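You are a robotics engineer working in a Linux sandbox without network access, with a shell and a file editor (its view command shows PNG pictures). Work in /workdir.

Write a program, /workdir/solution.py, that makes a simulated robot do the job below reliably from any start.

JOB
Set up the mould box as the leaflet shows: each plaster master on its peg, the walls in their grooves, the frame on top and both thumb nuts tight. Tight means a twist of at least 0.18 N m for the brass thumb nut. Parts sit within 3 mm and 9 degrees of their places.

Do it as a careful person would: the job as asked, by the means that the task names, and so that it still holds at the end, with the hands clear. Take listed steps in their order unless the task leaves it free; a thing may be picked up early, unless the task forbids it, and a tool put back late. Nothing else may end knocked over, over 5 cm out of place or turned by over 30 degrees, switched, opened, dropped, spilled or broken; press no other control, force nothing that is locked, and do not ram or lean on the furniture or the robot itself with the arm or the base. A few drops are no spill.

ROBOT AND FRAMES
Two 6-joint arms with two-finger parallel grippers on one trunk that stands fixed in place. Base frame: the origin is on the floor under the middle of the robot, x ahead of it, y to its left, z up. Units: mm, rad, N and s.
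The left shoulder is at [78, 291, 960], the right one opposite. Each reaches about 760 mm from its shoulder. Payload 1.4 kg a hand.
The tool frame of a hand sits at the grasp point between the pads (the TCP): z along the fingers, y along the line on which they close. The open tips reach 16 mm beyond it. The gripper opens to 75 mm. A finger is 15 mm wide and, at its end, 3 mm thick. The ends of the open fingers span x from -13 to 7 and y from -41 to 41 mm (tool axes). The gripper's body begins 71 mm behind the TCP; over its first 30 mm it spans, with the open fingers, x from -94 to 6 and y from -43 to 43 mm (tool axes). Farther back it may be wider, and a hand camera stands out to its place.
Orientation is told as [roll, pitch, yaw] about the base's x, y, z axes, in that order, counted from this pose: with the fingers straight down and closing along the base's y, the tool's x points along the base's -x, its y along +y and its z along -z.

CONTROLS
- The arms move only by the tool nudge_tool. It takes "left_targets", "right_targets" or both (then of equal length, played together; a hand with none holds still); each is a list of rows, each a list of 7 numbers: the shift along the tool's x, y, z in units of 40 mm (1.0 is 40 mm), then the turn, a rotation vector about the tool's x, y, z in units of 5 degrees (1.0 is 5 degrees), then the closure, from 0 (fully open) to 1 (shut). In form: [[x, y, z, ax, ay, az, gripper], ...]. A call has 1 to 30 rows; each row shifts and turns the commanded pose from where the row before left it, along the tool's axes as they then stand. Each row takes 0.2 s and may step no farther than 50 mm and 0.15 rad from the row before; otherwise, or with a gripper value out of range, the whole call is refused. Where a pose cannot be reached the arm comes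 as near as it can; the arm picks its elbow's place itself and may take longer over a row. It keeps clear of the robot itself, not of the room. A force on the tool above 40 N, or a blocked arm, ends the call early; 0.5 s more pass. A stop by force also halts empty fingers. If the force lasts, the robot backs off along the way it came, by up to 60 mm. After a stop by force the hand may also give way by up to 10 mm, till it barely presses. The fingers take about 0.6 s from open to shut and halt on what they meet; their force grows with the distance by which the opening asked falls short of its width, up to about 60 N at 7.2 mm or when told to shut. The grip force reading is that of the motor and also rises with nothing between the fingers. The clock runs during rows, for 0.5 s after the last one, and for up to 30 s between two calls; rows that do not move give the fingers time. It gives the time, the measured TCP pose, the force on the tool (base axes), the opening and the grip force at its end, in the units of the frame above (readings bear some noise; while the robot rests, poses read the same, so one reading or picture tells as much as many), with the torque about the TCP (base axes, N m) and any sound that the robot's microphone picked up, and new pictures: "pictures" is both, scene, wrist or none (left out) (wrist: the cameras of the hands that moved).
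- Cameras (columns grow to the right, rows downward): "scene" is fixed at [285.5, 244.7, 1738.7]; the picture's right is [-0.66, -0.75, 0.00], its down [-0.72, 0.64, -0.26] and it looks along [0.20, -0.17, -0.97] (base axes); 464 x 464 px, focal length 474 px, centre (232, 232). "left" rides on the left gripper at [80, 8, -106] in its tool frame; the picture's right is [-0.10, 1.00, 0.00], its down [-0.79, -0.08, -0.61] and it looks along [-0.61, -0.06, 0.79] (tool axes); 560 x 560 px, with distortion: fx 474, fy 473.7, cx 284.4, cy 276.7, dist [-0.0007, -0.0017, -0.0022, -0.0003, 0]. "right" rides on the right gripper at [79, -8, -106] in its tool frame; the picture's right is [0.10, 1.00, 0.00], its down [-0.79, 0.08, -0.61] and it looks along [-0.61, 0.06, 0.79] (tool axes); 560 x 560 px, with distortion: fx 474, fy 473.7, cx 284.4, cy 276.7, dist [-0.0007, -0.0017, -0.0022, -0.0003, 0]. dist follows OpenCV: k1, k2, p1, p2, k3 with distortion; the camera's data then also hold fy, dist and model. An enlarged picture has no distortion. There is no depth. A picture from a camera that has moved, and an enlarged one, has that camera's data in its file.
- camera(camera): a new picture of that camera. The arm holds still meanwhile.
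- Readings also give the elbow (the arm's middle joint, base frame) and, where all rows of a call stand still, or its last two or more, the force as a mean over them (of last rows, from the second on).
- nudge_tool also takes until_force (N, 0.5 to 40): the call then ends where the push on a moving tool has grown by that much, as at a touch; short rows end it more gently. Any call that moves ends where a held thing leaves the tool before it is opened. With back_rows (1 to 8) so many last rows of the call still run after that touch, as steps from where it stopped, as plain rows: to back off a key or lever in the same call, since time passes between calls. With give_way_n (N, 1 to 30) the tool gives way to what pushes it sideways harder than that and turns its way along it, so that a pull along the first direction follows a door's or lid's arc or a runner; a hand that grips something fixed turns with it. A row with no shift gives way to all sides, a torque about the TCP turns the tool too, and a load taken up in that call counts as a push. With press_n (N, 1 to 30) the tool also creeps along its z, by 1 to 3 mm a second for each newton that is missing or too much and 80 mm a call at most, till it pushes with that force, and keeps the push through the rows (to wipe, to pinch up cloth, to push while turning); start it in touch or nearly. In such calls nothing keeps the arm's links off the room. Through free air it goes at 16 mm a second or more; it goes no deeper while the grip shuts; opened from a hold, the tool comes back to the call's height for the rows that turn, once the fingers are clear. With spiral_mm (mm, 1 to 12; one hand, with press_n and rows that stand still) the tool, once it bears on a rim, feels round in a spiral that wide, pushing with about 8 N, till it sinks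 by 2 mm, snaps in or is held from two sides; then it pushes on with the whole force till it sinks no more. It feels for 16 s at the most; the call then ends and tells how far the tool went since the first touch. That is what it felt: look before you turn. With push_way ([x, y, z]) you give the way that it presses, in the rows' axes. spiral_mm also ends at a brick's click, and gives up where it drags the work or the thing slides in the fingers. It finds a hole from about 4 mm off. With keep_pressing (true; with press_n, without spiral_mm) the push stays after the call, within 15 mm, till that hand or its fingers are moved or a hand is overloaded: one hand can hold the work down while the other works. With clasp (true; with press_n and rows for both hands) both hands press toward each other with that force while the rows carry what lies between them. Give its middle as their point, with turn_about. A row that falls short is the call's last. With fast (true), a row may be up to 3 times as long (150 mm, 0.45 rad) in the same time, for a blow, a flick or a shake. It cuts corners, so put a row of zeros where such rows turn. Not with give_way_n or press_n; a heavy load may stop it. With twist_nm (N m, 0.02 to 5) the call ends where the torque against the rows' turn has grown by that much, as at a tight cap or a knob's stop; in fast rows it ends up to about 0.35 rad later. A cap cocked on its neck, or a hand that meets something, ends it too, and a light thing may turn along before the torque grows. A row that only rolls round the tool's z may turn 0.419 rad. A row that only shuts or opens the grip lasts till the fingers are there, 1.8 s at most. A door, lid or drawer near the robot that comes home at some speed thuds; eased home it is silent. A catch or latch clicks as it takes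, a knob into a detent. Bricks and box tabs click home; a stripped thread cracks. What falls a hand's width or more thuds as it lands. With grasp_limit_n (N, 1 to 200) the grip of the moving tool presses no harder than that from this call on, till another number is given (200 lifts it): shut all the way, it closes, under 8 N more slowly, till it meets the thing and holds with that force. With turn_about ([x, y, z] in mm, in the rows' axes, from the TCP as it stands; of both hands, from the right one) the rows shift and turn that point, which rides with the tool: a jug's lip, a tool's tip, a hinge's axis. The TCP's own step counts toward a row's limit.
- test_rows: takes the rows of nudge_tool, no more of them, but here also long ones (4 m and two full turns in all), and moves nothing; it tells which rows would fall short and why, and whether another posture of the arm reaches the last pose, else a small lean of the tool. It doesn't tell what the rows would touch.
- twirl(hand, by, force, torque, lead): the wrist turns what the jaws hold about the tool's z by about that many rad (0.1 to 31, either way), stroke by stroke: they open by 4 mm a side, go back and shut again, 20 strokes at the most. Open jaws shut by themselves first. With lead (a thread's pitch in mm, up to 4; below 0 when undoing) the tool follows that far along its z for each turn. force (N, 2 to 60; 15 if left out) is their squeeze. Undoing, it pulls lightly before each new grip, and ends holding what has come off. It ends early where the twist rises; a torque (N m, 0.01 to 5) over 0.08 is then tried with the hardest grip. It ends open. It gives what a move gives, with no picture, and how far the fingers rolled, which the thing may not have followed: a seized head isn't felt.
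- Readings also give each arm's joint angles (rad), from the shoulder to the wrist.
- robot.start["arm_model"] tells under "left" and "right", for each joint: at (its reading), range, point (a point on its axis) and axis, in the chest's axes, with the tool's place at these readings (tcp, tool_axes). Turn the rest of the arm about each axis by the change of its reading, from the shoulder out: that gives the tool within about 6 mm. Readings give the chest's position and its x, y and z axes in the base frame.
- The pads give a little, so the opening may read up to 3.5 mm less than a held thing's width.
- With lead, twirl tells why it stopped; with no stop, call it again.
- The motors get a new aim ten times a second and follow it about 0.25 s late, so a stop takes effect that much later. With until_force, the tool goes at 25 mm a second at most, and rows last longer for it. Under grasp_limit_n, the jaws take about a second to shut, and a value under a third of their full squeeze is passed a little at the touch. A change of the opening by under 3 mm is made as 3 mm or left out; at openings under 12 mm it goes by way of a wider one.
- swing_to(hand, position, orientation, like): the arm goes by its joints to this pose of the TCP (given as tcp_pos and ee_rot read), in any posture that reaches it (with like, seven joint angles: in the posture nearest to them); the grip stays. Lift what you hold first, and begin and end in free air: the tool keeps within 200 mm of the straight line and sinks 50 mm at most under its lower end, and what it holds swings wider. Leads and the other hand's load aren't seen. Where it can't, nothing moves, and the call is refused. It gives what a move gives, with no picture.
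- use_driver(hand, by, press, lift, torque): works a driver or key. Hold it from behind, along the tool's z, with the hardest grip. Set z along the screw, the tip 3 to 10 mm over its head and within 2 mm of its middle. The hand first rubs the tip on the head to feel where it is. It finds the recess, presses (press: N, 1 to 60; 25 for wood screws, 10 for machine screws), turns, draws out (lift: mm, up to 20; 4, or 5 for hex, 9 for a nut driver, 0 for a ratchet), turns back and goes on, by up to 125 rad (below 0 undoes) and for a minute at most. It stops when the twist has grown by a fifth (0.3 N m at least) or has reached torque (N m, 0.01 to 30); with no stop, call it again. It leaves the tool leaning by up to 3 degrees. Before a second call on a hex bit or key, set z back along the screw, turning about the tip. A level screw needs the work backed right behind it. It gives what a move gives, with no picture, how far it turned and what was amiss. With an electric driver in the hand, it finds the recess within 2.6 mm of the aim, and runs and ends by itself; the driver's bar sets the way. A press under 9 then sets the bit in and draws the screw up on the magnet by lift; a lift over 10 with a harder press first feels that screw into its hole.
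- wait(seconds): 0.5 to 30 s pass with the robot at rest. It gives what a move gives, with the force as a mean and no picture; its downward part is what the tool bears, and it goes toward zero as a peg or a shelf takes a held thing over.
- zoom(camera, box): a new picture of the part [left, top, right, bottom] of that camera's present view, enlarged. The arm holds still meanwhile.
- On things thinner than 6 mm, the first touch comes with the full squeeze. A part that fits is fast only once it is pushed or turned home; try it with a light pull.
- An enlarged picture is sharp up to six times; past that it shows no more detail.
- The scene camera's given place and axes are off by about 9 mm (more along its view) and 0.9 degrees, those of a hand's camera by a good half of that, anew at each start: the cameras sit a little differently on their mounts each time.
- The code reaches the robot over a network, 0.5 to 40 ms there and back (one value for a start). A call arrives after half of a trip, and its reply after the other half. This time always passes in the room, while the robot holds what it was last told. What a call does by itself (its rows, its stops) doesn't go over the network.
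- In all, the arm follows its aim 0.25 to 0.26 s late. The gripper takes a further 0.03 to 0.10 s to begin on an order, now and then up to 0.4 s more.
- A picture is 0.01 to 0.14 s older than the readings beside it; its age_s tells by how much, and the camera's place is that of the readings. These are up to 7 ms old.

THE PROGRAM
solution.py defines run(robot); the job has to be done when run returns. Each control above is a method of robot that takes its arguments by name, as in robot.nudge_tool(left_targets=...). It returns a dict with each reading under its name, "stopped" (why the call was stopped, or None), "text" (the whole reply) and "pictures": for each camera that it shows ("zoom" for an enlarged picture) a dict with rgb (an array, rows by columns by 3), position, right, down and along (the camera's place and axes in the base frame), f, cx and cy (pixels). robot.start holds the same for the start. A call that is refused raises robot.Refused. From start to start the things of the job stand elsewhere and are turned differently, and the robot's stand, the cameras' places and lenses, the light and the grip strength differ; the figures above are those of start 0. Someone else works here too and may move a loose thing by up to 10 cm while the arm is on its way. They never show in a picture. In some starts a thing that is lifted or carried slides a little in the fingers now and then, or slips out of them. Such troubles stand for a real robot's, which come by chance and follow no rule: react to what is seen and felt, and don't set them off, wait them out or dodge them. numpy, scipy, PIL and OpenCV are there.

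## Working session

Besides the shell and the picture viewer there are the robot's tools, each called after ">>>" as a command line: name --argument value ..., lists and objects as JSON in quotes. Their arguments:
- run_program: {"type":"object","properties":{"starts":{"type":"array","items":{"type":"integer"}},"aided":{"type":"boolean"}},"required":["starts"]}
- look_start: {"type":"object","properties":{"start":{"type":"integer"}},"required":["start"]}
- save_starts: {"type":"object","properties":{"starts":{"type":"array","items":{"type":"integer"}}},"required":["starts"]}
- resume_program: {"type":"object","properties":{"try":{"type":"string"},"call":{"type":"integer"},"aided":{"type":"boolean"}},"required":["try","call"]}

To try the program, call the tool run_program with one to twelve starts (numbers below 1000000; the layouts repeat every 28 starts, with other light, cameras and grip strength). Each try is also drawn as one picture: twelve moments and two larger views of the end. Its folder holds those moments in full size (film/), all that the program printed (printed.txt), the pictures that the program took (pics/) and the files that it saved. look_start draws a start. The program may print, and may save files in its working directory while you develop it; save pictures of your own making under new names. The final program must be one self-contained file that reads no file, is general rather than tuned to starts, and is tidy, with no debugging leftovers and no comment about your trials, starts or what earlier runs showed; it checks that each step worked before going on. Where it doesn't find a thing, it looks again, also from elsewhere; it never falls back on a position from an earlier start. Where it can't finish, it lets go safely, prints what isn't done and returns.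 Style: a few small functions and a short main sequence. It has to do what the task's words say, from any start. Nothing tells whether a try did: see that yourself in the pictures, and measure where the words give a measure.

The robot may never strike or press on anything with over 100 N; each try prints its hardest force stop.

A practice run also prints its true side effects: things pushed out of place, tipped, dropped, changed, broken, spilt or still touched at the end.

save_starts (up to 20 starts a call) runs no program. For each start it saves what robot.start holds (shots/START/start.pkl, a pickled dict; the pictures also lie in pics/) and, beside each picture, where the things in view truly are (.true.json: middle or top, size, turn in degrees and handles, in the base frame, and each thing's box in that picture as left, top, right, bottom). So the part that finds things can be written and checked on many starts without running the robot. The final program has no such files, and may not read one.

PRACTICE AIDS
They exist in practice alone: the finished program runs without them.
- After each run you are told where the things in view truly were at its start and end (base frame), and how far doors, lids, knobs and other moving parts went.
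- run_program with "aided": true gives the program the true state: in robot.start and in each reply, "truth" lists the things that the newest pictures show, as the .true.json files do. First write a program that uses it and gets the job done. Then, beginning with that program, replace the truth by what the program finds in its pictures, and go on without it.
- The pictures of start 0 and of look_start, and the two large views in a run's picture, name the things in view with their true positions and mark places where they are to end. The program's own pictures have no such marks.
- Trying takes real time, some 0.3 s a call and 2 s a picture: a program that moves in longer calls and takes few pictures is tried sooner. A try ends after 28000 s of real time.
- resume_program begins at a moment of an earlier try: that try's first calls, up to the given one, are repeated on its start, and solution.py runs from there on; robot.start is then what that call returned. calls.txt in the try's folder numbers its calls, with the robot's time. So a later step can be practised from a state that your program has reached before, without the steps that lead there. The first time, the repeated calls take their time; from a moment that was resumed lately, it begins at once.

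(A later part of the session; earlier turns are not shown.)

```bash
cd /workdir && cat src/e_find.py
```

```text
# ---------------------------------------------------------------- finding things

CELL = 2.0
MAP_X, MAP_Y = np.arange(120, 900, CELL), np.arange(-460, 640, CELL)
MAP = np.stack(np.meshgrid(MAP_X, MAP_Y, indexing="ij"), -1)
ON_TABLE = (20, 20, 0, 0, 0, 0.3)


def slopes(views, shape, z):
    """A map of which way the shape's colour falls off at height z, as complex numbers."""
    points = np.dstack([MAP, np.full(MAP.shape[:2], z)])
    total, weights = 0, 0.02
    for view in views:
        tone = (view.smooth @ shape.colours[-1 if shape.colours is BLUE else 0]).astype("f4")
        pixels = view.project(points)
        level, tone = (cv2.GaussianBlur(view.sample(i, pixels), (0, 0), 0.7) for i in (view.smooth.mean(2), tone))
        gx, gy = np.gradient(tone)
        weight = view.sample(view.clear, pixels) * np.minimum(400 / norm(points - view.T[:3, 3]), 1.2) ** 4
        total = total - weight * (gx + 1j * gy) / (np.hypot(gx, gy) + 0.06 * level + 2)
        weights = weights + weight
    return total / weights


def matches(field, places, outs, turns):
    """For each cell, how well an outline fits the slopes at its best turn, and that turn."""
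    spectrum = fft.fft2(field.astype("c8"))
    best, turned = np.full(field.shape, -1.0), np.zeros(field.shape)
    for turn in turns:
        spots = places * np.exp(1j * turn) / CELL
        kernel = np.zeros(field.shape, "c8")
        np.add.at(kernel, (np.round(spots.real).astype(int), np.round(spots.imag).astype(int)), outs * np.exp(1j * turn))
        score = fft.ifft2(spectrum * fft.fft2(kernel).conj()).real / len(places)
        turned[score > best] = turn
        best = np.maximum(best, score)
    return best, turned


def peaks(score, count, apart):
    score, found = score.copy(), []
    for _ in range(count):
        found.append(np.unravel_index(score.argmax(), score.shape))
        score[norm(MAP - MAP[found[-1]]) < apart] = -1
    return found


def under(T, middle, half):
    """The cells under a box."""
    return (abs((MAP - at(T, middle)[:2]) @ T[:2, :3]) < half).all(2)


def covered(things, margin):
    """The cells near the things' footprints."""
    masks = [under(T, shape.middle, shape.size - shape.middle + margin) for shape, T in things]
    return np.any([np.zeros(MAP.shape[:2]), *masks], axis=0)


def find_mat(views):
    """The lowest and the highest x and y at which the mat's lines cross."""
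    lines = np.concatenate([view.lines for view in views])
    cells = MAP[::3, ::3].reshape(-1, 2)
    crossed = np.min([cKDTree(lines[lines[:, 2] == k, :2]).query_ball_point(cells, 16, return_length=True)
                      for k in (0, 1)], axis=0)
    label = cv2.connectedComponents((crossed >= 3).reshape(MAP[::3, ::3].shape[:2]).astype("u1"))[1].ravel()
    mat = cells[label == np.bincount(label)[1:].argmax() + 1]
    return np.percentile(mat, [0.5, 99.5], axis=0)


def find_flat(shape, views, foot, allowed, count=1):
    """Poses of things with a flat top whose foot is at a given height."""
    top = shape.edges[~shape.rim]
    turns = np.arange(0, np.pi, 2.5 / shape.size[:2].max())
    score, turned = matches(slopes(views, shape, foot + top[0, 0, 2]), top[:, 0] @ [1, 1j, 0], top[:, 2] @ [1, 1j, 0], turns)
    fits = [fit(shape, flat(*MAP[p], turned[p], foot), views, ON_TABLE) for p in peaks(score * allowed, count + 2, 25)]
    return sorted(fits, key=lambda f: -f[1])[:count]


def find_leaflet(views):
    """The pose of the leaflet's lower edge; its x points into the leaflet."""
    places = 1j * np.arange(-210, 210, 3.0)
    score, turned = matches(slopes(views, PLATE, TABLE + 3), places, -np.ones(len(places)), np.arange(-0.5, 0.5, 0.012))
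    p = peaks(score * (MAP[..., 0] > 500) * (MAP[..., 0] < 890), 1, 0)[0]
    return flat(*MAP[p], turned[p])


def locate(shape, T, views, reach, solids):
    """Fits a small thing that stands within a reach of T, at any turn."""
    views, quarters = nearest_views(views, T), T @ flat(0, 0, np.arange(0, shape.period - 0.01, np.pi / 2), 0)
    return best(fit(shape, scan(shape, U, views, reach, solids), views, ON_TABLE, 2.5, solids) for U in quarters)


def nearest_views(views, T, count=3):
    seeing = [v for v in views if v.shows(at(T, CORNERS * [12, 12, 8] + [0, 0, 10])).all()]
    return sorted(seeing, key=lambda v: norm(v.T[:3, 3] - T[:3, 3]))[:count]


def tints(views, T):
    """Which shares of a small thing's face look yellow and blue."""
    points = at(T, np.r_[np.c_[ring(9, 12), np.full(12, 15)], np.c_[ring(13, 12), np.full(12, 8)]])
    red, _, blue = np.concatenate([v.sample(v.smooth, v.project(points)) for v in views] + [np.zeros((1, 3))]).T
    return np.mean(blue < 0.6 * red - 4), np.mean(red < 0.6 * blue - 4)


def find_small(shapes, views, allowed, solids=()):
    """Poses and scores for small things of the given shapes that stand on the table."""
    circle = np.concatenate([ring(r, 40) @ [1, 1j] for r in (9, 11, 13, 15)])
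    oval = np.concatenate([np.array(lid(oblong(12 + r, r), 0))[:, (0, 2)] @ [1, 1j, 0] for r in (6, 8, 10)])
    grey, yellow = (slopes(views, shape, TABLE + 11) for shape in (FLOOR, NUT))
    scores = [matches(field, circle, circle / abs(circle), [0])[0] for field in (grey, yellow)]
    scores.append(matches(grey, *oval.T, np.arange(0, np.pi, 0.2))[0])
    score = cv2.GaussianBlur(np.max(scores, axis=0), (0, 0), 1.5) * allowed
    table = []
    for T in (flat(*MAP[p]) for p in peaks(score, len(shapes) + 4, 26)):
        yellow, blue = tints(nearest_views(views, T), T)
        fits = {s: locate(s, T, views, 12, solids) for s in set(shapes)}
        table.append([(fits[s][0], fits[s][1] * (1 - blue) * (1 if (yellow > 0.15) == (s is NUT) else 0.7)) for s in shapes])
    rows, columns = linear_sum_assignment([[-f[1] for f in row] for row in table])
    return [locate(shapes[k], table[rows[j]][k][0], views, 4, solids) for k, j in enumerate(np.argsort(columns))]


def lettering(T, views):
    """How much brighter the middle of the plate's rim at -y is than its ends; white letters mark the front."""
    strip = at(T, np.stack(np.meshgrid(np.arange(-40, 40), np.arange(-56, -47), [PLATE_TOP]), -1).reshape(-1, 3))
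    studs = [box_planes(T, box + [[0], [3]]) for box in PLATE.boxes[1:]]
    greys = [v.sample(v.rgb, v.project(strip)).mean(-1).reshape(9, 80) for v in views if v.shows(strip, studs).all()]
    return np.mean([g[:, 20:60].mean() / np.r_[g[:, :15], g[:, 65:]].mean() - 1 for g in greys] or [0.06])
```

```bash
cd /workdir && cat src/f_bench.py
```

```text
# ---------------------------------------------------------------- the bench

PALM = [CORNERS * [50, 45, 15] + [-44, 0, -86], CORNERS * [55, 60, 70] + [-40, 0, -171],
        np.array([(x, y, z) for x, z in ((0, -100), (60, -90), (97, -92), (112, -111), (85, -140), (0, -140)) for y in (-32, 32)])]
LEAFLET = np.array([(193 * s, y, 265 * s) for s in np.linspace(0, 1, 30) for y in np.linspace(-214, 214, 37)]
                   + [(193 * s, y, z) for s in np.linspace(0, 1, 14) for z in np.arange(0, 265 * s, 15) for y in (-214, 214)])
ROOM, SEEN, NOWHERE = 640.0, 0.45, flat(-2000, 0)
STANDING, HELD_OUT = (5, 5, 0, 0, 0, 0.1), (4, 4, 4, 0.04, 0.04, 0.04)
SURVEY = [(260, 110, 990, -1.5, 0), (340, 220, 1020, -1.2, 0.2), (340, 330, 990, -1.2, 0.2), (420, 165, 1020, 0, 0.2),
          (520, 165, 990, 0, 0.4), (520, 385, 990, 0, 0.4), (420, 385, 990, 0.8, 0.2), (260, 275, 990, 1.5, 0),
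          (280, 385, 990, 0.4, 0)]
NO_POSES = np.zeros((0, 4, 4))
AMISS = {LONG_WALL: spun(0, np.array([-0.23, -0.11, 0.11, 0.23])), DOUBLE_STEP: spun(2, np.arange(1, 4) * np.pi / 2)}


class Thing:
    """A thing that rides on its base: another thing, a hand, or None for the table."""

    def __init__(self, name, shape, T, base=None):
        self.name, self.shape = name, shape
        self.seat, self.gripped, self.looks, self.turns, self.twist = None, None, None, 0.0, 0.0
        self.put(T, base)

    def put(self, T, base=None):
        self.base, self.local = base, inv(base.T) @ T if base else T

    def hold(self, T, arm):
        """Notes a pose in a hand from which later slides are measured."""
        self.put(T, arm)
        self.gripped, self.looks = self.local, None

    @property
    def T(self):
        return self.base.T @ self.local if self.base else self.local

    @property
    def found(self):
        return self.T[0, 3] > 0


def near_seat(thing, seat):
    """Whether a thing that rides on the plate is in a seat."""
    off = gap(seat, thing.local)
    return norm(off[:2]) < 2.6 and off[2] < 2.3 and (thing.shape.period < 1 or abs(wrap(off[5], thing.shape.period)) < 0.15)


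@functools.lru_cache(maxsize=None)
def hand_planes(width):
    return [(hull_planes(s), s.min(0), s.max(0)) for s in PALM + finger_solids(width, np.linspace(-5, -94, 88)[16 - FINGER_Z])]


def clearance(points, T, width, load=None, enough=25.0):
    """The room between the hand at pose T, with a load given as shape and place in the hand, and all around it."""
    palm = at(T, np.concatenate(PALM))
    room = min(enough, palm[:, 2].min() - TABLE + 2, ROOM - abs(palm[:, 1]).max())
    local = at(inv(T), points)
    for planes, low, high in hand_planes(round(width)):
        near = local[((local > low - room) & (local < high + room)).all(1)]
        room = (near @ planes[:, :3].T + planes[:, 3]).max(1).min(initial=room)
    if load:
        local = at(inv(load[1]), local)
        for middle, half in load[0].boxes:
            room = (abs(local - middle) - half).max(1).min(initial=room)
    return room


class Bench:
    """The arms and what is known of the things on the table."""

    def __init__(self, robot):
        self.arms = self.left, self.right = Arm(robot, "left"), Arm(robot, "right")
        self.things, self.fixed, self.pulled = [Thing(name, shape, NOWHERE) for name, shape in KINDS], np.zeros((0, 3)), 0.0
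        self.plate, self.holder, self.rest, self.frame = self.things[:4]
        self.station_cost, self.surveys, self.handled = 0.0, 0, None
        for wall, y in zip(self.all_of(*WALLS), SLOTS):
            wall.put(NOWHERE @ flat(0, y, 0, SLOT_FLOOR), self.holder)
        for arm in self.arms:
            arm.error[6:8] = self.left.error[6:8]
            arm.place_view(View(robot.start["pictures"][arm.name]))
            arm.ease()

    def other(self, arm):
        return self.right if arm is self.left else self.left

    def all_of(self, *shapes):
        return [t for t in self.things if t.shape in shapes]

    def loose(self, *shapes):
        """The parts of these shapes, or of any, that are not yet in their seats."""
        return [t for t in self.all_of(*shapes or [shape for shape, _ in SEATS]) if t.seat is None]

    def small(self):
        return self.loose(*SMALL_SHAPES)

    def open_seats(self):
        return [(shape, seat) for shape, seat in SEATS if not any(t.seat is seat for t in self.things)]

    def seat_for(self, thing):
        return next(seat for shape, seat in self.open_seats() if shape is thing.shape)

    def riders(self, body):
        return [t for t in self.things if t.base is body]

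    def load(self, arm):
        return next((t for t in self.things if t.base is arm), None)

    def points(self, *without):
        """Points on all that a hand must keep clear of."""
        return np.concatenate([self.fixed] + [at(t.T, t.shape.skin) for t in self.things if t not in without])

    def solids(self, *without):
        """What may hide edges or stand too close to them."""
        return [box_planes(t.T, box + [[0, 0, 0], [1, 1, 0]]) for t in self.things if t not in without for box in t.shape.boxes]

    def fit(self, thing, T, views, spread, reach):
        """Fits a thing from a guess at its pose; the holder is fitted with the walls in it."""
        about = thing.base.T @ pose(PAD) if thing.base in self.arms else levelled(T, T[2, 3])
        was = thing.local
        thing.put(T, thing.base)
        riders = [(t.shape, t.local, self.solids(t)) for t in self.riders(thing) if thing is self.holder]
        found = fit(thing.shape, T, views, spread, reach, self.solids(thing), about, riders)
        thing.local = was
        return found

    def look(self, arm):
        """A picture from a hand; where it shows too little of the mat, the plate tells the camera's pose."""
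        view = arm.look()
        if not len(view.lines):
            T, score = fit(PLATE, self.plate.T, [view], (4, 4, 4, 0.015, 0.015, 0.02), 5, self.solids(self.plate), arm.tool)
            if score > 0.7:
                arm.learn(self.plate.T @ inv(T) @ view.T, np.diag([2] * 3 + [1e5] * 3))
                view.T = arm.tool @ arm.mount
            note(" anchor", score, gap(self.plate.T, T)[:3])  #dbg
        return view

    def park(self, arm):
        home = downward((270, 380 * arm.side, 960), 0)
        if norm(gap(arm.tool, home)[:3]) > 30:
            self.carry(arm, home)

    def carry(self, arm, T):
        """Takes the hand to pose T over everything, no higher than it must."""
        load = self.load(arm)
        points, start, arm.sent_to = self.points(load), arm.tool, T
        lowest = TABLE + 32 + (start[2, 3] - load.T[2, 3] if load else 16)
        load = load and (load.shape, load.local)
        for height in np.arange(max(min(start[2, 3], T[2, 3]), lowest), 1030, 12):
            ends = [raised(U, max(height - U[2, 3], 0)) for U in (start, T)]
            poses = [arm.true_pose(q) for q in arm.arc(ends[1], ends[0], fine=3)]
            rooms = [clearance(points, U, arm.width, load) for U in [ends[0], *poses]]
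            if min(rooms) >= (min(14, rooms[0] - 2, rooms[-1] - 2) if min(rooms[0], rooms[-1]) > 8 else 14):
                break
        path = (arm.line(ends[0]) if height > start[2, 3] else []) + arm.arc(ends[1], ends[0])
        arm.follow(path + (arm.line(T, ends[1]) if height > T[2, 3] else []))
        arm.ease()
        if norm(gap(arm.tool, T)[:3]) > 20 and T[0, 3] > 300:
            arm.look()
            arm.go(T)
        expect(norm(gap(arm.tool, T)[:3]) < 35, f"the {arm.name} hand fell short")
        note(arm.name, "carry", T[:3, 3].round(), "h", height, "room", min(rooms), "miss", gap(arm.tool, T)[:3])  #dbg

    def look_round(self, arm, aside):
        """Pictures of this arm's half of the table."""
        self.park(self.other(arm))
        load, views = self.load(arm), []
        if not load:
            arm.grip(JAW)
        for x, y, z, yaw, lean in SURVEY:
            self.carry(arm, downward((x, y * arm.side, z), (yaw + aside) * arm.side, lean))
            views.append(arm.look())
            if load:
                views[-1].hide_hand(arm.mount, arm.width, [at(load.local, b[0] + (b[1] + 3) * CORNERS) for b in load.shape.boxes])
        if not load:
            arm.calibrate(views)
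        return views

    def free_cells(self, *without, off_mat=8):
        """Where on the map a thing may stand that hasn't been found."""
        cells = ((MAP > self.mat[0] - off_mat) & (MAP < self.mat[1] + [100, off_mat])).all(2)
        cells &= (abs((MAP - self.leaflet[:2, 3]) @ self.leaflet[:2, :2] - [200, 0]) > [205, 225]).any(2)
        return cells & ~covered([(t.shape, t.T) for t in self.things if t not in without], 6)

    def anywhere(self):
        """Where on the map a fallen thing may lie."""
        return self.free_cells(*self.things, off_mat=32) & (MAP[..., 0] < 730)

    def survey(self):
        """Looks over the whole table, each time a little differently, and finds the things that are not where they were."""
        aside, self.surveys = 0.25 * np.sin(2.4 * self.surveys), self.surveys + 1
        views = self.look_round(self.left, aside) + self.look_round(self.right, aside)
        self.find(views)
        return views

    def find(self, views):
        self.mat, self.leaflet = find_mat(views), find_leaflet(views)
        self.fixed = at(self.leaflet, LEAFLET)
        either_way = find_flat(PLATE, views, TABLE, self.free_cells(*self.things))[0][0] @ HALF_TURNS
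        known = bool(self.riders(self.plate))
        self.confirm(self.plate, views, [max(either_way, key=lambda T: T[:3, 0] @ self.plate.T[:3, 0] if known else lettering(T, views))])
        for thing in (t for t in self.loose() if t.base is self.plate):
            seat = self.open_seats()[0][1]
            thing.local = seat
            if self.confirm(thing, views, thing.T @ AMISS.get(thing.shape, NO_POSES)) and near_seat(thing, seat):
                thing.seat = thing.local = seat
        if self.frame.seat is None and self.frame.base not in self.arms:
            self.find_frame(views)
        if self.riders(self.holder):
            self.find_holder(views)
        self.missing(views, *WALLS)
        small = self.missing(views, *SMALL_SHAPES)
        for thing, (T, score) in zip(small, small and find_small([t.shape for t in small], views, self.free_cells(), self.solids())):
            thing.put(T if score > SEEN else NOWHERE)
            note(" found", thing.name, score, versus(thing))  #dbg

    def confirm(self, thing, views, guesses=()):
        """Puts a thing where it fits best, of its old place and the guesses, and tells whether it shows there."""
        T, score = best(self.fit(thing, T, nearest_views(views, T), STANDING, 4) for T in [thing.T, *guesses])
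        note(" there?", thing.name, gap(thing.T, T)[:3], score)  #dbg
        if score > SEEN:
            thing.put(T, thing.base)
        return score > SEEN

    def find_frame(self, views):
        cells = self.free_cells(self.rest, self.holder, *self.loose())
        if not self.confirm(self.frame, views, [find_flat(FRAME, views, TABLE + z, cells)[0][0] for z in (REST_TOP, 0)]):
            self.frame.put(NOWHERE)
        elif self.frame.base is None and self.frame.T[2, 3] > TABLE + 7:
            self.rest.put(levelled(self.frame.T, TABLE))

    def find_holder(self, views):
        """Finds the holder by the walls that stand in it."""
        walls = self.riders(self.holder)
        kin = [wall for wall in walls if wall.shape is walls[0].shape]
        found = find_flat(kin[0].shape, views, TABLE + SLOT_FLOOR, self.free_cells(self.holder, *walls, *self.small()), len(kin))
        guesses = [U @ inv(wall.local) for T, _ in found for U in T @ HALF_TURNS for wall in kin]
        self.confirm(self.holder, views, [T for T in guesses if T[:3, 1] @ T[:3, 3] > 0])

    def missing(self, views, *shapes):
        """The loose things of these shapes that have to be sought on the table."""
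        lost = [t for t in self.loose(*shapes) if t.base not in self.arms and not (t.base and self.confirm(t, views))]
        for thing in lost:
            thing.put(NOWHERE)
        return lost
```

```bash
cd /workdir && cat src/g_plan.py src/i_main.py
```

```text
# ---------------------------------------------------------------- grips and plans

Grip = collections.namedtuple("Grip", "T held width extra cost")
Plan = collections.namedtuple("Plan", "cost thing arm grip start goal")
TIPS = np.array([(6, 0, 16), (-5, 0, 16), (-11, 0, 10), (-19, 0, 0)])
PAD = np.array([-1, 0, 10])
RELEASE, MARGIN, HOPELESS = 6.0, 15.0, 20.0
SEATS = [(WALL_BLOCK, flat(-26, 17, 0, PLATE_TOP)), (DOUBLE_STEP, flat(28, 15, 0, PLATE_TOP)),
         (COLUMN, flat(24, -19, 0, PLATE_TOP)), (FLOOR, flat(-28, -16, 0, PLATE_TOP)),
         (LONG_WALL, flat(0, 39, 0, GROOVE_FLOOR)), (LONG_WALL, flat(0, -39, np.pi, GROOVE_FLOOR)),
         (SHORT_WALL, flat(-59, 0, np.pi / 2, GROOVE_FLOOR)), (SHORT_WALL, flat(59, 0, np.pi / 2, GROOVE_FLOOR)),
         (FRAME, flat(0, 0, 0, WALL_TOP)), *[(NUT, flat(x, 0, 0, FRAME_TOP + THREAD)) for x in (-STUD_X, STUD_X)]]


def grip(point, yaw, width, lean=0.0, cost=0.0, extra=20.0, skew=0.0, short=0.0):
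    """A tool pose on a thing: the pads' middle is over the point and their lowest corner is at its height.

    To reach farther the pads may stop short of the point, or come askew and turn the thing as they shut.
    """
    R = downward((0, 0, 0), 0, lean)[:3, :3]
    held = flat(*point[:2], yaw, point[2]) @ pose((-short - R[0] @ PAD, 0, -(TIPS @ R[2]).min()), R)
    return Grip(flat(0, 0, skew, 0) @ held, held, width, extra, cost + 2 * abs(lean) + 6 * abs(skew) + short / 3)


def small_grips(sides, low, high, fetching):
    grips = [grip((0, 0, low), yaw, width, lean, cost) for yaw, width, cost in sides
             for lean in ([0, -0.25, 0.25, -0.45, 0.45, -0.62, 0.62, 0.72] if fetching else [0])]
    return grips + [grip((0, 0, high), yaw, width, lean, cost + 1, 30, skew, short) for yaw, width, cost in sides * fetching
                    for lean in (0.62, 0.72, 0.8, 0.87, 0.91, 0.95) for skew in (0, -0.25, 0.25) for short in (0, 2)]


def all_grips(fetching):
    """For each shape, its grips apart from those that its symmetry gives."""
    quarter, both = np.pi / 2, (0, np.pi)
    return {WALL_BLOCK: small_grips([(0, 13, 0), (quarter, 38, 0.5)], 4, 9, fetching),
            DOUBLE_STEP: small_grips([(k * quarter, 25, 0.3 * (1 - k % 2)) for k in range(4)], 3, 4, fetching),
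            COLUMN: small_grips([(0, 21, 0)], 6, 14, fetching),
            FLOOR: small_grips([(0, 25, 0)], 3, 4, fetching),
            NUT: small_grips([(0, 27, 0)], 5, 7, fetching),
            LONG_WALL: [grip((5, 0, 26), np.pi, 6), grip((-5, 0, 26), 0, 6)],
            SHORT_WALL: [grip((0, 0, 28), 0, 6)],
            FRAME: [grip((0, 39.5, z), yaw, 13, 0, 2 * (z > 0)) for yaw in both for z in (-9, 1)]
            + [grip((72.5, 0, -4), quarter + yaw, 39, lean, 4) for yaw in both for lean in (0.3, 0.45, 0.6)],
            PLATE: [grip((x * s, y * s, 9.5), turn + yaw, width, lean, abs(x) / 60 + 4 * lean, 4.5)
                    for x, y, turn, width in [(x, 52.25, 0, 19.5) for x in (-45, 0, 45)] + [(80.25, 0, quarter, 35.5)]
                    for s in (1, -1) for yaw in both for lean in (0, 0.3, 0.55)]}


SEATING_GRIPS, FETCHING_GRIPS = all_grips(False), all_grips(True)
TOP_GRIPS = {LONG_WALL: [grip((0, 0, 36), yaw, 6, extra=24) for yaw in (0, np.pi)], SHORT_WALL: [grip((0, 0, 36), 0, 6)]}


def turns(shape):
    """The turns that leave a shape as it is."""
    return flat(0, 0, np.arange(0, 2 * np.pi - 0.01, shape.period), 0)


def reach_cost(arm, T, margin=0.0):
    """What it costs to come down to tool poses: more near the end of the reach, and hopeless beyond it."""
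    slack = np.minimum(arm.slack(T), arm.slack(raised(T, 50)) + 6) - margin
    return np.where(slack > 0, 4 * np.exp(-abs(slack) / 12) + 4 * np.exp(-abs(slack) / 4), HOPELESS - slack / 3)


def least_reach_cost(arm, shape, T, g, margin=0.0):
    return np.min([reach_cost(arm, T @ turn @ g.T, margin) for turn in turns(shape)], axis=0)


def room_above(points, T, width):
    return min(clearance(points, drawn_back(T, way), width, enough=12) for way in (0, 25, 60))


def effort(arm, T, width, points):
    """The cost of coming down to a tool pose among other things."""
    cost = float(reach_cost(arm, T))
    if cost >= HOPELESS:
        return cost
    room = room_above(points, T, width) if at(T, TIPS)[:, 2].min() > TABLE else 0
    return cost + (8 * np.exp(-room / 3) + min(2.5 * arm.failures(T), 5) if room > 1.5 else HOPELESS)


def easiest(arm, shape, T, held, width, points):
    """The cost and the pose of the like-looking turn of pose T that is easiest for a grip."""
    return min(((effort(arm, T @ turn @ held, width, points), T @ turn) for turn in turns(shape)), key=lambda o: o[0])


def ways(bench, thing, T, grips, extra=12.0, without=()):
    """For each arm and grip, the cost of holding a thing at pose T, and the turn of T to take."""
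    points = bench.points(thing, *without)
    for arm, g in itertools.product(bench.arms, grips[thing.shape]):
        cost, U = easiest(arm, thing.shape, T, g.T, g.width + min(g.extra, extra), points)
        yield Plan(cost + g.cost, thing, arm, g, U, U)


def cheapest(plans):
    return min(plans, key=lambda plan: plan.cost, default=Plan(np.inf, *[None] * 5))


def direct_plan(bench, thing, goal):
    """The cheapest way to take a thing to a goal in one grip."""
    pairs = zip(ways(bench, thing, thing.T, SEATING_GRIPS), ways(bench, thing, goal, SEATING_GRIPS, RELEASE))
    return cheapest(pick._replace(cost=pick.cost + place.cost, goal=place.goal) for pick, place in pairs)


def relays(bench, thing, goal, picks, keep_clear=()):
    """Ways to take a thing to a free spot from which it can go to the goal in one grip.

    The goal of each pick tells how the thing is to be held over the spot.
    """
    radius, points = norm(thing.shape.size[:2]), bench.points(thing)
    taken = [(t.shape, t.T) for t in bench.things if t is not thing] + [(HOLDER, handy_holder(bench)), *keep_clear]
    free = ~covered(taken, radius + 18)
    free &= (MAP[..., 0] > bench.mat[0, 0] + radius + 5) & (MAP[..., 0] < 540) & (abs(MAP[..., 1]) < 400)
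    x, y = MAP[::8, ::8][free[::8, ::8]].T
    spots = flat(x[:, None], y[:, None], np.arange(0, 2 * np.pi, np.pi / 9)).reshape(-1, 4, 4)
    crowded = cKDTree(points[:, :2]).query(spots[:, :2, 3])[0] - radius
    onward = np.min([way.cost + least_reach_cost(way.arm, thing.shape, spots, way.grip, MARGIN)
                     for way in ways(bench, thing, goal, SEATING_GRIPS, RELEASE)], axis=0)
    onward += norm(spots[:, :2, 3] - thing.T[:2, 3]) / 200 + 12 * np.exp(-crowded / 12)
    for pick in picks:
        tools = spots @ pick.goal @ pick.grip.held
        costs = onward + reach_cost(pick.arm, tools) + abs(wrap(yaw_of(tools) - yaw_of(pick.start @ pick.grip.held))) / 3
        for k in np.argsort(costs)[:400:10]:
            put = effort(pick.arm, tools[k], pick.grip.width + RELEASE, points)
            if put < HOPELESS:
                yield pick._replace(cost=pick.cost + costs[k] + put, goal=spots[k] @ pick.goal)


def relay_plan(bench, thing, goal, keep_clear=()):
    picks = sorted(ways(bench, thing, thing.T, FETCHING_GRIPS), key=lambda way: way.cost)[:6]
    return cheapest(relays(bench, thing, goal, [pick._replace(goal=np.eye(4)) for pick in picks if pick.cost < HOPELESS], keep_clear))


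def held_plan(bench, arm, goal):
    """The way to take what a hand holds to a goal in the grip that it has."""
    thing = bench.load(arm)
    g = Grip(inv(thing.local), inv(thing.local), thing.width, 0, 0)
    cost, U = easiest(arm, thing.shape, goal, g.T, g.width + RELEASE, bench.points(thing))
    return Plan(cost, thing, arm, g, thing.T, U)


def slides(start, goals, count=9):
    """Level poses along the way from a start to each goal."""
    share = np.linspace(0, 1, count)
    x, y, z = np.moveaxis(start[:3, 3] + share[:, None] * (goals[..., None, :3, 3] - start[:3, 3]), -1, 0)
    return flat(x, y, yaw_of(start) + share * wrap(yaw_of(goals) - yaw_of(start))[..., None], z)


def room_beside(shape, poses, points):
    """How far points lie outside a shape's footprint, for each pose and point."""
    local = (points[:, :2] - poses[..., None, :2, 3]) @ poses[..., :2, :2]
    return (abs(local) - shape.size[:2]).max(-1)


def drag_plan(bench, body, handle, goals, costs):
    """The best way to slide a body by a handle to one of the goals, and the small things that are in its way."""
    small, riders = bench.small(), [body, *bench.riders(body)]
    big = bench.points(*small, *riders)
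    big = np.unique(big[big[:, 2] < TABLE + 25, :2] // 12, axis=0) * 12 + 6
    paths = slides(body.T, goals)
    room = np.array([room_beside(body.shape, path, big).min(-1, initial=99) for path in paths])
    costs = costs + 500 * (room.min(1) < np.minimum(room[:, 0] - 2, 14)) + 4 * np.exp(-room[:, -1] / 12)
    swept = room_beside(body.shape, paths, np.array([t.T[:3, 3] for t in small]).reshape(-1, 3)).min(1)
    swept = swept < [norm(t.shape.size[:2]) + (80 if t.T[0, 3] < 235 and body is bench.plate else 13) for t in small]
    plans, points = [], bench.points(*small, *riders)
    for way in ways(bench, handle, handle.T, SEATING_GRIPS, without=small):
        tools = paths @ inv(body.T) @ way.start @ way.grip.T
        reach = reach_cost(way.arm, tools).max(1)
        total = way.cost + costs + reach + 1.5 * swept.sum(1) + 1e3 * (np.maximum(reach, way.cost) >= HOPELESS)
        k = total.argmin()
        if total[k] < 1e3 and room[k].min() > min(room[k, 0] - 2, 8) and min(room_above(points, T, way.grip.width + RELEASE) for T in tools[k, 1:]) > 6:
            plans.append((way._replace(cost=total[k], goal=goals[k]), list(itertools.compress(small, swept[k]))))
    return min(plans, key=lambda plan: plan[0].cost, default=(cheapest([]), []))


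def holder_too_far(bench):
    """By how much the holder stands farther off than is handy."""
    distance = min(norm(bench.holder.T[:2, 3] - (50, 300 * arm.side)) for arm in bench.arms)
    return max(distance - 395, 0) if len(bench.riders(bench.holder)) > 1 else 0


def handy_holder(bench):
    return bench.holder.T @ flat(0, -holder_too_far(bench), 0, 0)


def stroke_share(arm, nuts, margin):
    """Which share of a full turn the hand can make round nuts at these poses."""
    return np.mean([arm.slack(raised(nuts @ turn @ SEATING_GRIPS[NUT][0].T, 15)) > margin for turn in turns(NUT)], axis=0)


def seating_cost(bench, plates, margin=0.0):
    """For poses of the plate, what it costs to bring the parts that are not yet on it to their seats."""
    total = 0
    if holder_too_far(bench) > 25:
        total = 12.0 * (room_beside(PLATE, plates, at(handy_holder(bench), HOLDER.skin[::7])).min(-1) < margin + 5)
    for shape, seat in bench.open_seats():
        thing = bench.loose(shape)[0]
        start = handy_holder(bench) @ thing.local if thing.base is bench.holder else thing.T
        relay = 3 if shape in SMALL_SHAPES else np.inf
        total += np.min([min(least_reach_cost(arm, shape, start, g), relay) + g.cost
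                         + least_reach_cost(arm, shape, plates @ seat, g, margin) for arm in bench.arms for g in SEATING_GRIPS[shape]], axis=0)
        if shape is NUT:
            total += 25 * np.maximum(0.58 - np.max([stroke_share(arm, plates @ seat, margin) for arm in bench.arms], axis=0), 0)
    return total


def station_plan(bench):
    """How to slide the plate to where the hands reach all its seats well."""
    T = bench.plate.T
    x, y, turn = (a.ravel() for a in np.meshgrid(np.arange(320, 520, 20), np.arange(-20, 180, 20), np.arange(-6, 7) * 0.22))
    goals = flat(x, y, yaw_of(T) + turn)[x > bench.mat[0, 0] + 80]
    moved = norm(goals[:, :2, 3] - T[:2, 3]) / 150 + abs(wrap(yaw_of(goals) - yaw_of(T)))
    return drag_plan(bench, bench.plate, bench.plate, goals, seating_cost(bench, goals, MARGIN) + moved)


def holder_plan(bench, distance):
    """How to slide the holder along its length by about a distance, by the nearest short wall in it."""
    holder, (aside, along) = bench.holder, np.reshape(np.meshgrid((0, -15, 15), distance * np.linspace(0.5, 1, 11)), (2, -1))
    handle = min(bench.riders(holder), key=lambda t: t.local[1, 3])
    return drag_plan(bench, holder, handle, holder.T @ flat(aside, along, 0, 0), abs(along - distance) / 2 + abs(aside))


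# ---------------------------------------------------------------- the job

MOST_TROUBLES = 12


def relay(bench, plan):
    expect(plan.arm, "a part is out of reach", Lost)
    pick(bench, plan)
    put_down(bench, plan)


def drag(bench, body, planner, plate=None):
    """Takes the small things out of a body's way and slides it."""
    plan, in_the_way = planner()
    for _ in range(6):
        if in_the_way:
            thing = min(in_the_way, key=lambda t: t.T[0, 3])
            goal = (plan.goal if body is bench.plate else bench.plate.T) @ bench.seat_for(thing)
            relay(bench, relay_plan(bench, thing, goal, [(body.shape, T) for T in slides(body.T, plan.goal)]))
            plan, in_the_way = planner()
    expect(plan.arm and not in_the_way, f"the {body.name} can't be moved")
    slide(bench, plan, body)


def slide_holder(bench, distance):
    before = bench.holder.T
    drag(bench, bench.holder, lambda: holder_plan(bench, distance))
    bench.pulled -= (inv(before) @ bench.holder.T)[1, 3]


def bring_plate(bench):
    """Slides the plate to where the hands reach it well, unless it stands there."""
    for _ in range(3):
        cost = seating_cost(bench, bench.plate.T, MARGIN / 2)
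        if cost < bench.station_cost + 3 or cost < station_plan(bench)[0].cost + 0.5:
            bench.station_cost = min(cost, HOPELESS / 2)
            return
        drag(bench, bench.plate, lambda: station_plan(bench))


def unblock(bench, thing):
    """Moves what keeps the hands from a thing."""
    def free_without(*others):
        return cheapest(ways(bench, thing, thing.T, FETCHING_GRIPS, without=others)).cost < HOPELESS

    near = sorted((t for t in bench.small() if t is not thing), key=lambda t: norm(gap(t.T, thing.T)[:2]))
    for count in (1, 2):
        if near and free_without(*near[:count]):
            goal = bench.plate.T @ bench.seat_for(near[0])
            return relay(bench, relay_plan(bench, near[0], goal, [(PLATE, thing.T), (HOLDER, thing.T)]))
    walls = bench.riders(bench.holder)
    expect(len(walls) > 1 and free_without(bench.holder, *walls, *near), f"the {thing.name} is out of reach", Lost)
    slide_holder(bench, -max(holder_too_far(bench), 60))


def fetch(bench, shape, seat):
    """Brings a part of this shape within reach of one grip from its seat, and returns that plan."""
    parts = [t for t in bench.loose(shape) if t.found]
    parts = [t for t in parts if t.base is None] or parts
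    expect(parts, "a part can't be found", Lost)
    if shape is SHORT_WALL and len(parts) == 1 and parts[0].base is bench.holder and bench.pulled > 15:
        slide_holder(bench, bench.pulled)
    if shape is SHORT_WALL and bench.pulled > 15:
        parts = [max(parts, key=lambda t: t.T[0, 3])]
    for _ in range(5):
        plan = cheapest(direct_plan(bench, t, bench.plate.T @ seat) for t in parts)
        if plan.cost < (HOPELESS if shape is FRAME else 5):
            break
        detour = relay_plan(bench, plan.thing, bench.plate.T @ seat)
        if holder_too_far(bench) > 25 and plan.thing.base is bench.holder:
            slide_holder(bench, -holder_too_far(bench))
        elif plan.cost > HOPELESS and not detour.arm:
            unblock(bench, plan.thing)
        elif plan.cost > HOPELESS or shape in SMALL_SHAPES and detour.cost < plan.cost:
            relay(bench, detour)
        else:
            break
    plan = cheapest(direct_plan(bench, t, bench.plate.T @ seat) for t in parts)
    expect(plan.cost < HOPELESS, f"the {plan.thing.name} is out of reach")
    return plan


def clear_hand(bench, arm, keep_load):
    """Lifts a hand out of whatever it was doing; a load that it may not keep is stood on the table."""
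    thing = bench.load(arm)
    if thing and arm.width < thing.width - 3:
        thing.put(NOWHERE)
    if not bench.load(arm) and arm.width < JAW - 2:
        arm.ease()
        arm.grip(min(arm.width + 12, JAW))
    arm.go(raised(arm.tool, max(TABLE + 130 - arm.tool[2, 3], 0)), 14)
    if bench.load(arm) and not keep_load:
        goal = bench.plate.T @ bench.seat_for(thing)
        held = held_plan(bench, arm, goal)._replace(cost=0, goal=np.eye(4))
        laid = [held._replace(cost=HOPELESS, goal=U) for U in LAID if thing.shape in WALLS]
        plan = righting_plan(bench, thing, [held]) if thing.shape in SMALL_SHAPES else cheapest(relays(bench, thing, goal, [held, *laid]))
        if thing is bench.frame:
            plan = cheapest([plan, held_plan(bench, arm, raised(bench.rest.T, REST_TOP))])
        expect(plan.arm, f"there is no room to stand the {thing.name}")
        put_down(bench, plan)


def fill_seat(bench, shape, seat):
    """Seats the part that a hand still holds, or else fetches one."""
    for arm in filter(bench.load, bench.arms):
        plan = held_plan(bench, arm, bench.plate.T @ seat)
        if plan.thing.shape is shape and plan.cost < HOPELESS:
            return seat_part(bench, plan, seat)
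        clear_hand(bench, arm, False)
    for wall in filter(lies, bench.loose()):
        return raise_wall(bench, wall)
    for thing in (t for t in bench.small() if t.base is None):
        stand_up(bench, thing)
    if not any(t.shape is LONG_WALL for t in bench.riders(bench.plate)):
        bring_plate(bench)
    plan = fetch(bench, shape, seat)
    pick(bench, plan)
    checkpoint(bench, "picked " + plan.thing.name)  #dbg
    seat_part(bench, plan, seat)


def assemble(bench):
    """Fills the seats in the leaflet's order and tightens the nuts."""
    while bench.open_seats():
        fill_seat(bench, *bench.open_seats()[0])
        checkpoint(bench, "seated")  #dbg
    tighten(bench)


def over_plate(bench, thing):
    return room_beside(PLATE, bench.plate.T, at(thing.T, [thing.shape.middle]))[0] < 10


def work(bench, lost=True):
    """Assembles the box, beginning with a look round, and looks round again whenever a thing is lost."""
    failed_at = []
    while len(failed_at) < MOST_TROUBLES:
        try:
            for arm in bench.arms if failed_at else ():
                clear_hand(bench, arm, failed_at.count(failed_at[-1]) % 2)
            if lost:
                look_for_fallen(bench, bench.survey())
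                lost = False
                checkpoint(bench, "survey")  #dbg
            if bench.frame.seat is None and not any(t.base in bench.arms or over_plate(bench, t) for t in bench.loose()):
                keep_upright(bench, None)
            return assemble(bench)
        except (Trouble, bench.left.robot.Refused) as trouble:
            note("TROUBLE", str(trouble))  #dbg
            checkpoint(bench, "trouble")  #dbg
            print(f"Trying again: {trouble}.")
            failed_at.append(len(bench.open_seats()))
            for arm in bench.arms:
                arm.failed.append(arm.sent_to)
            lost = lost or isinstance(trouble, Lost) or failed_at.count(failed_at[-1]) > 1


def finish(bench):
    """Takes the hands away and tells what isn't done."""
    for arm in bench.arms:
        with contextlib.suppress(Trouble, arm.robot.Refused):
            clear_hand(bench, arm, False)
            bench.park(arm)
    undone = [f"the {t.name} is not in its place" for t in bench.loose()]
    undone += ["a thumb nut is not tight" for nut in bench.all_of(NUT) if nut.twist < TIGHT]
    print("Not done: " + "; ".join(undone) + "." if undone else "The mould box is set up.")


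def run(robot):
    robot = Spy(robot)  #dbg
    bench = Bench(robot)
    work(bench)
    finish(bench)
    note("END", robot.t)  #dbg
```

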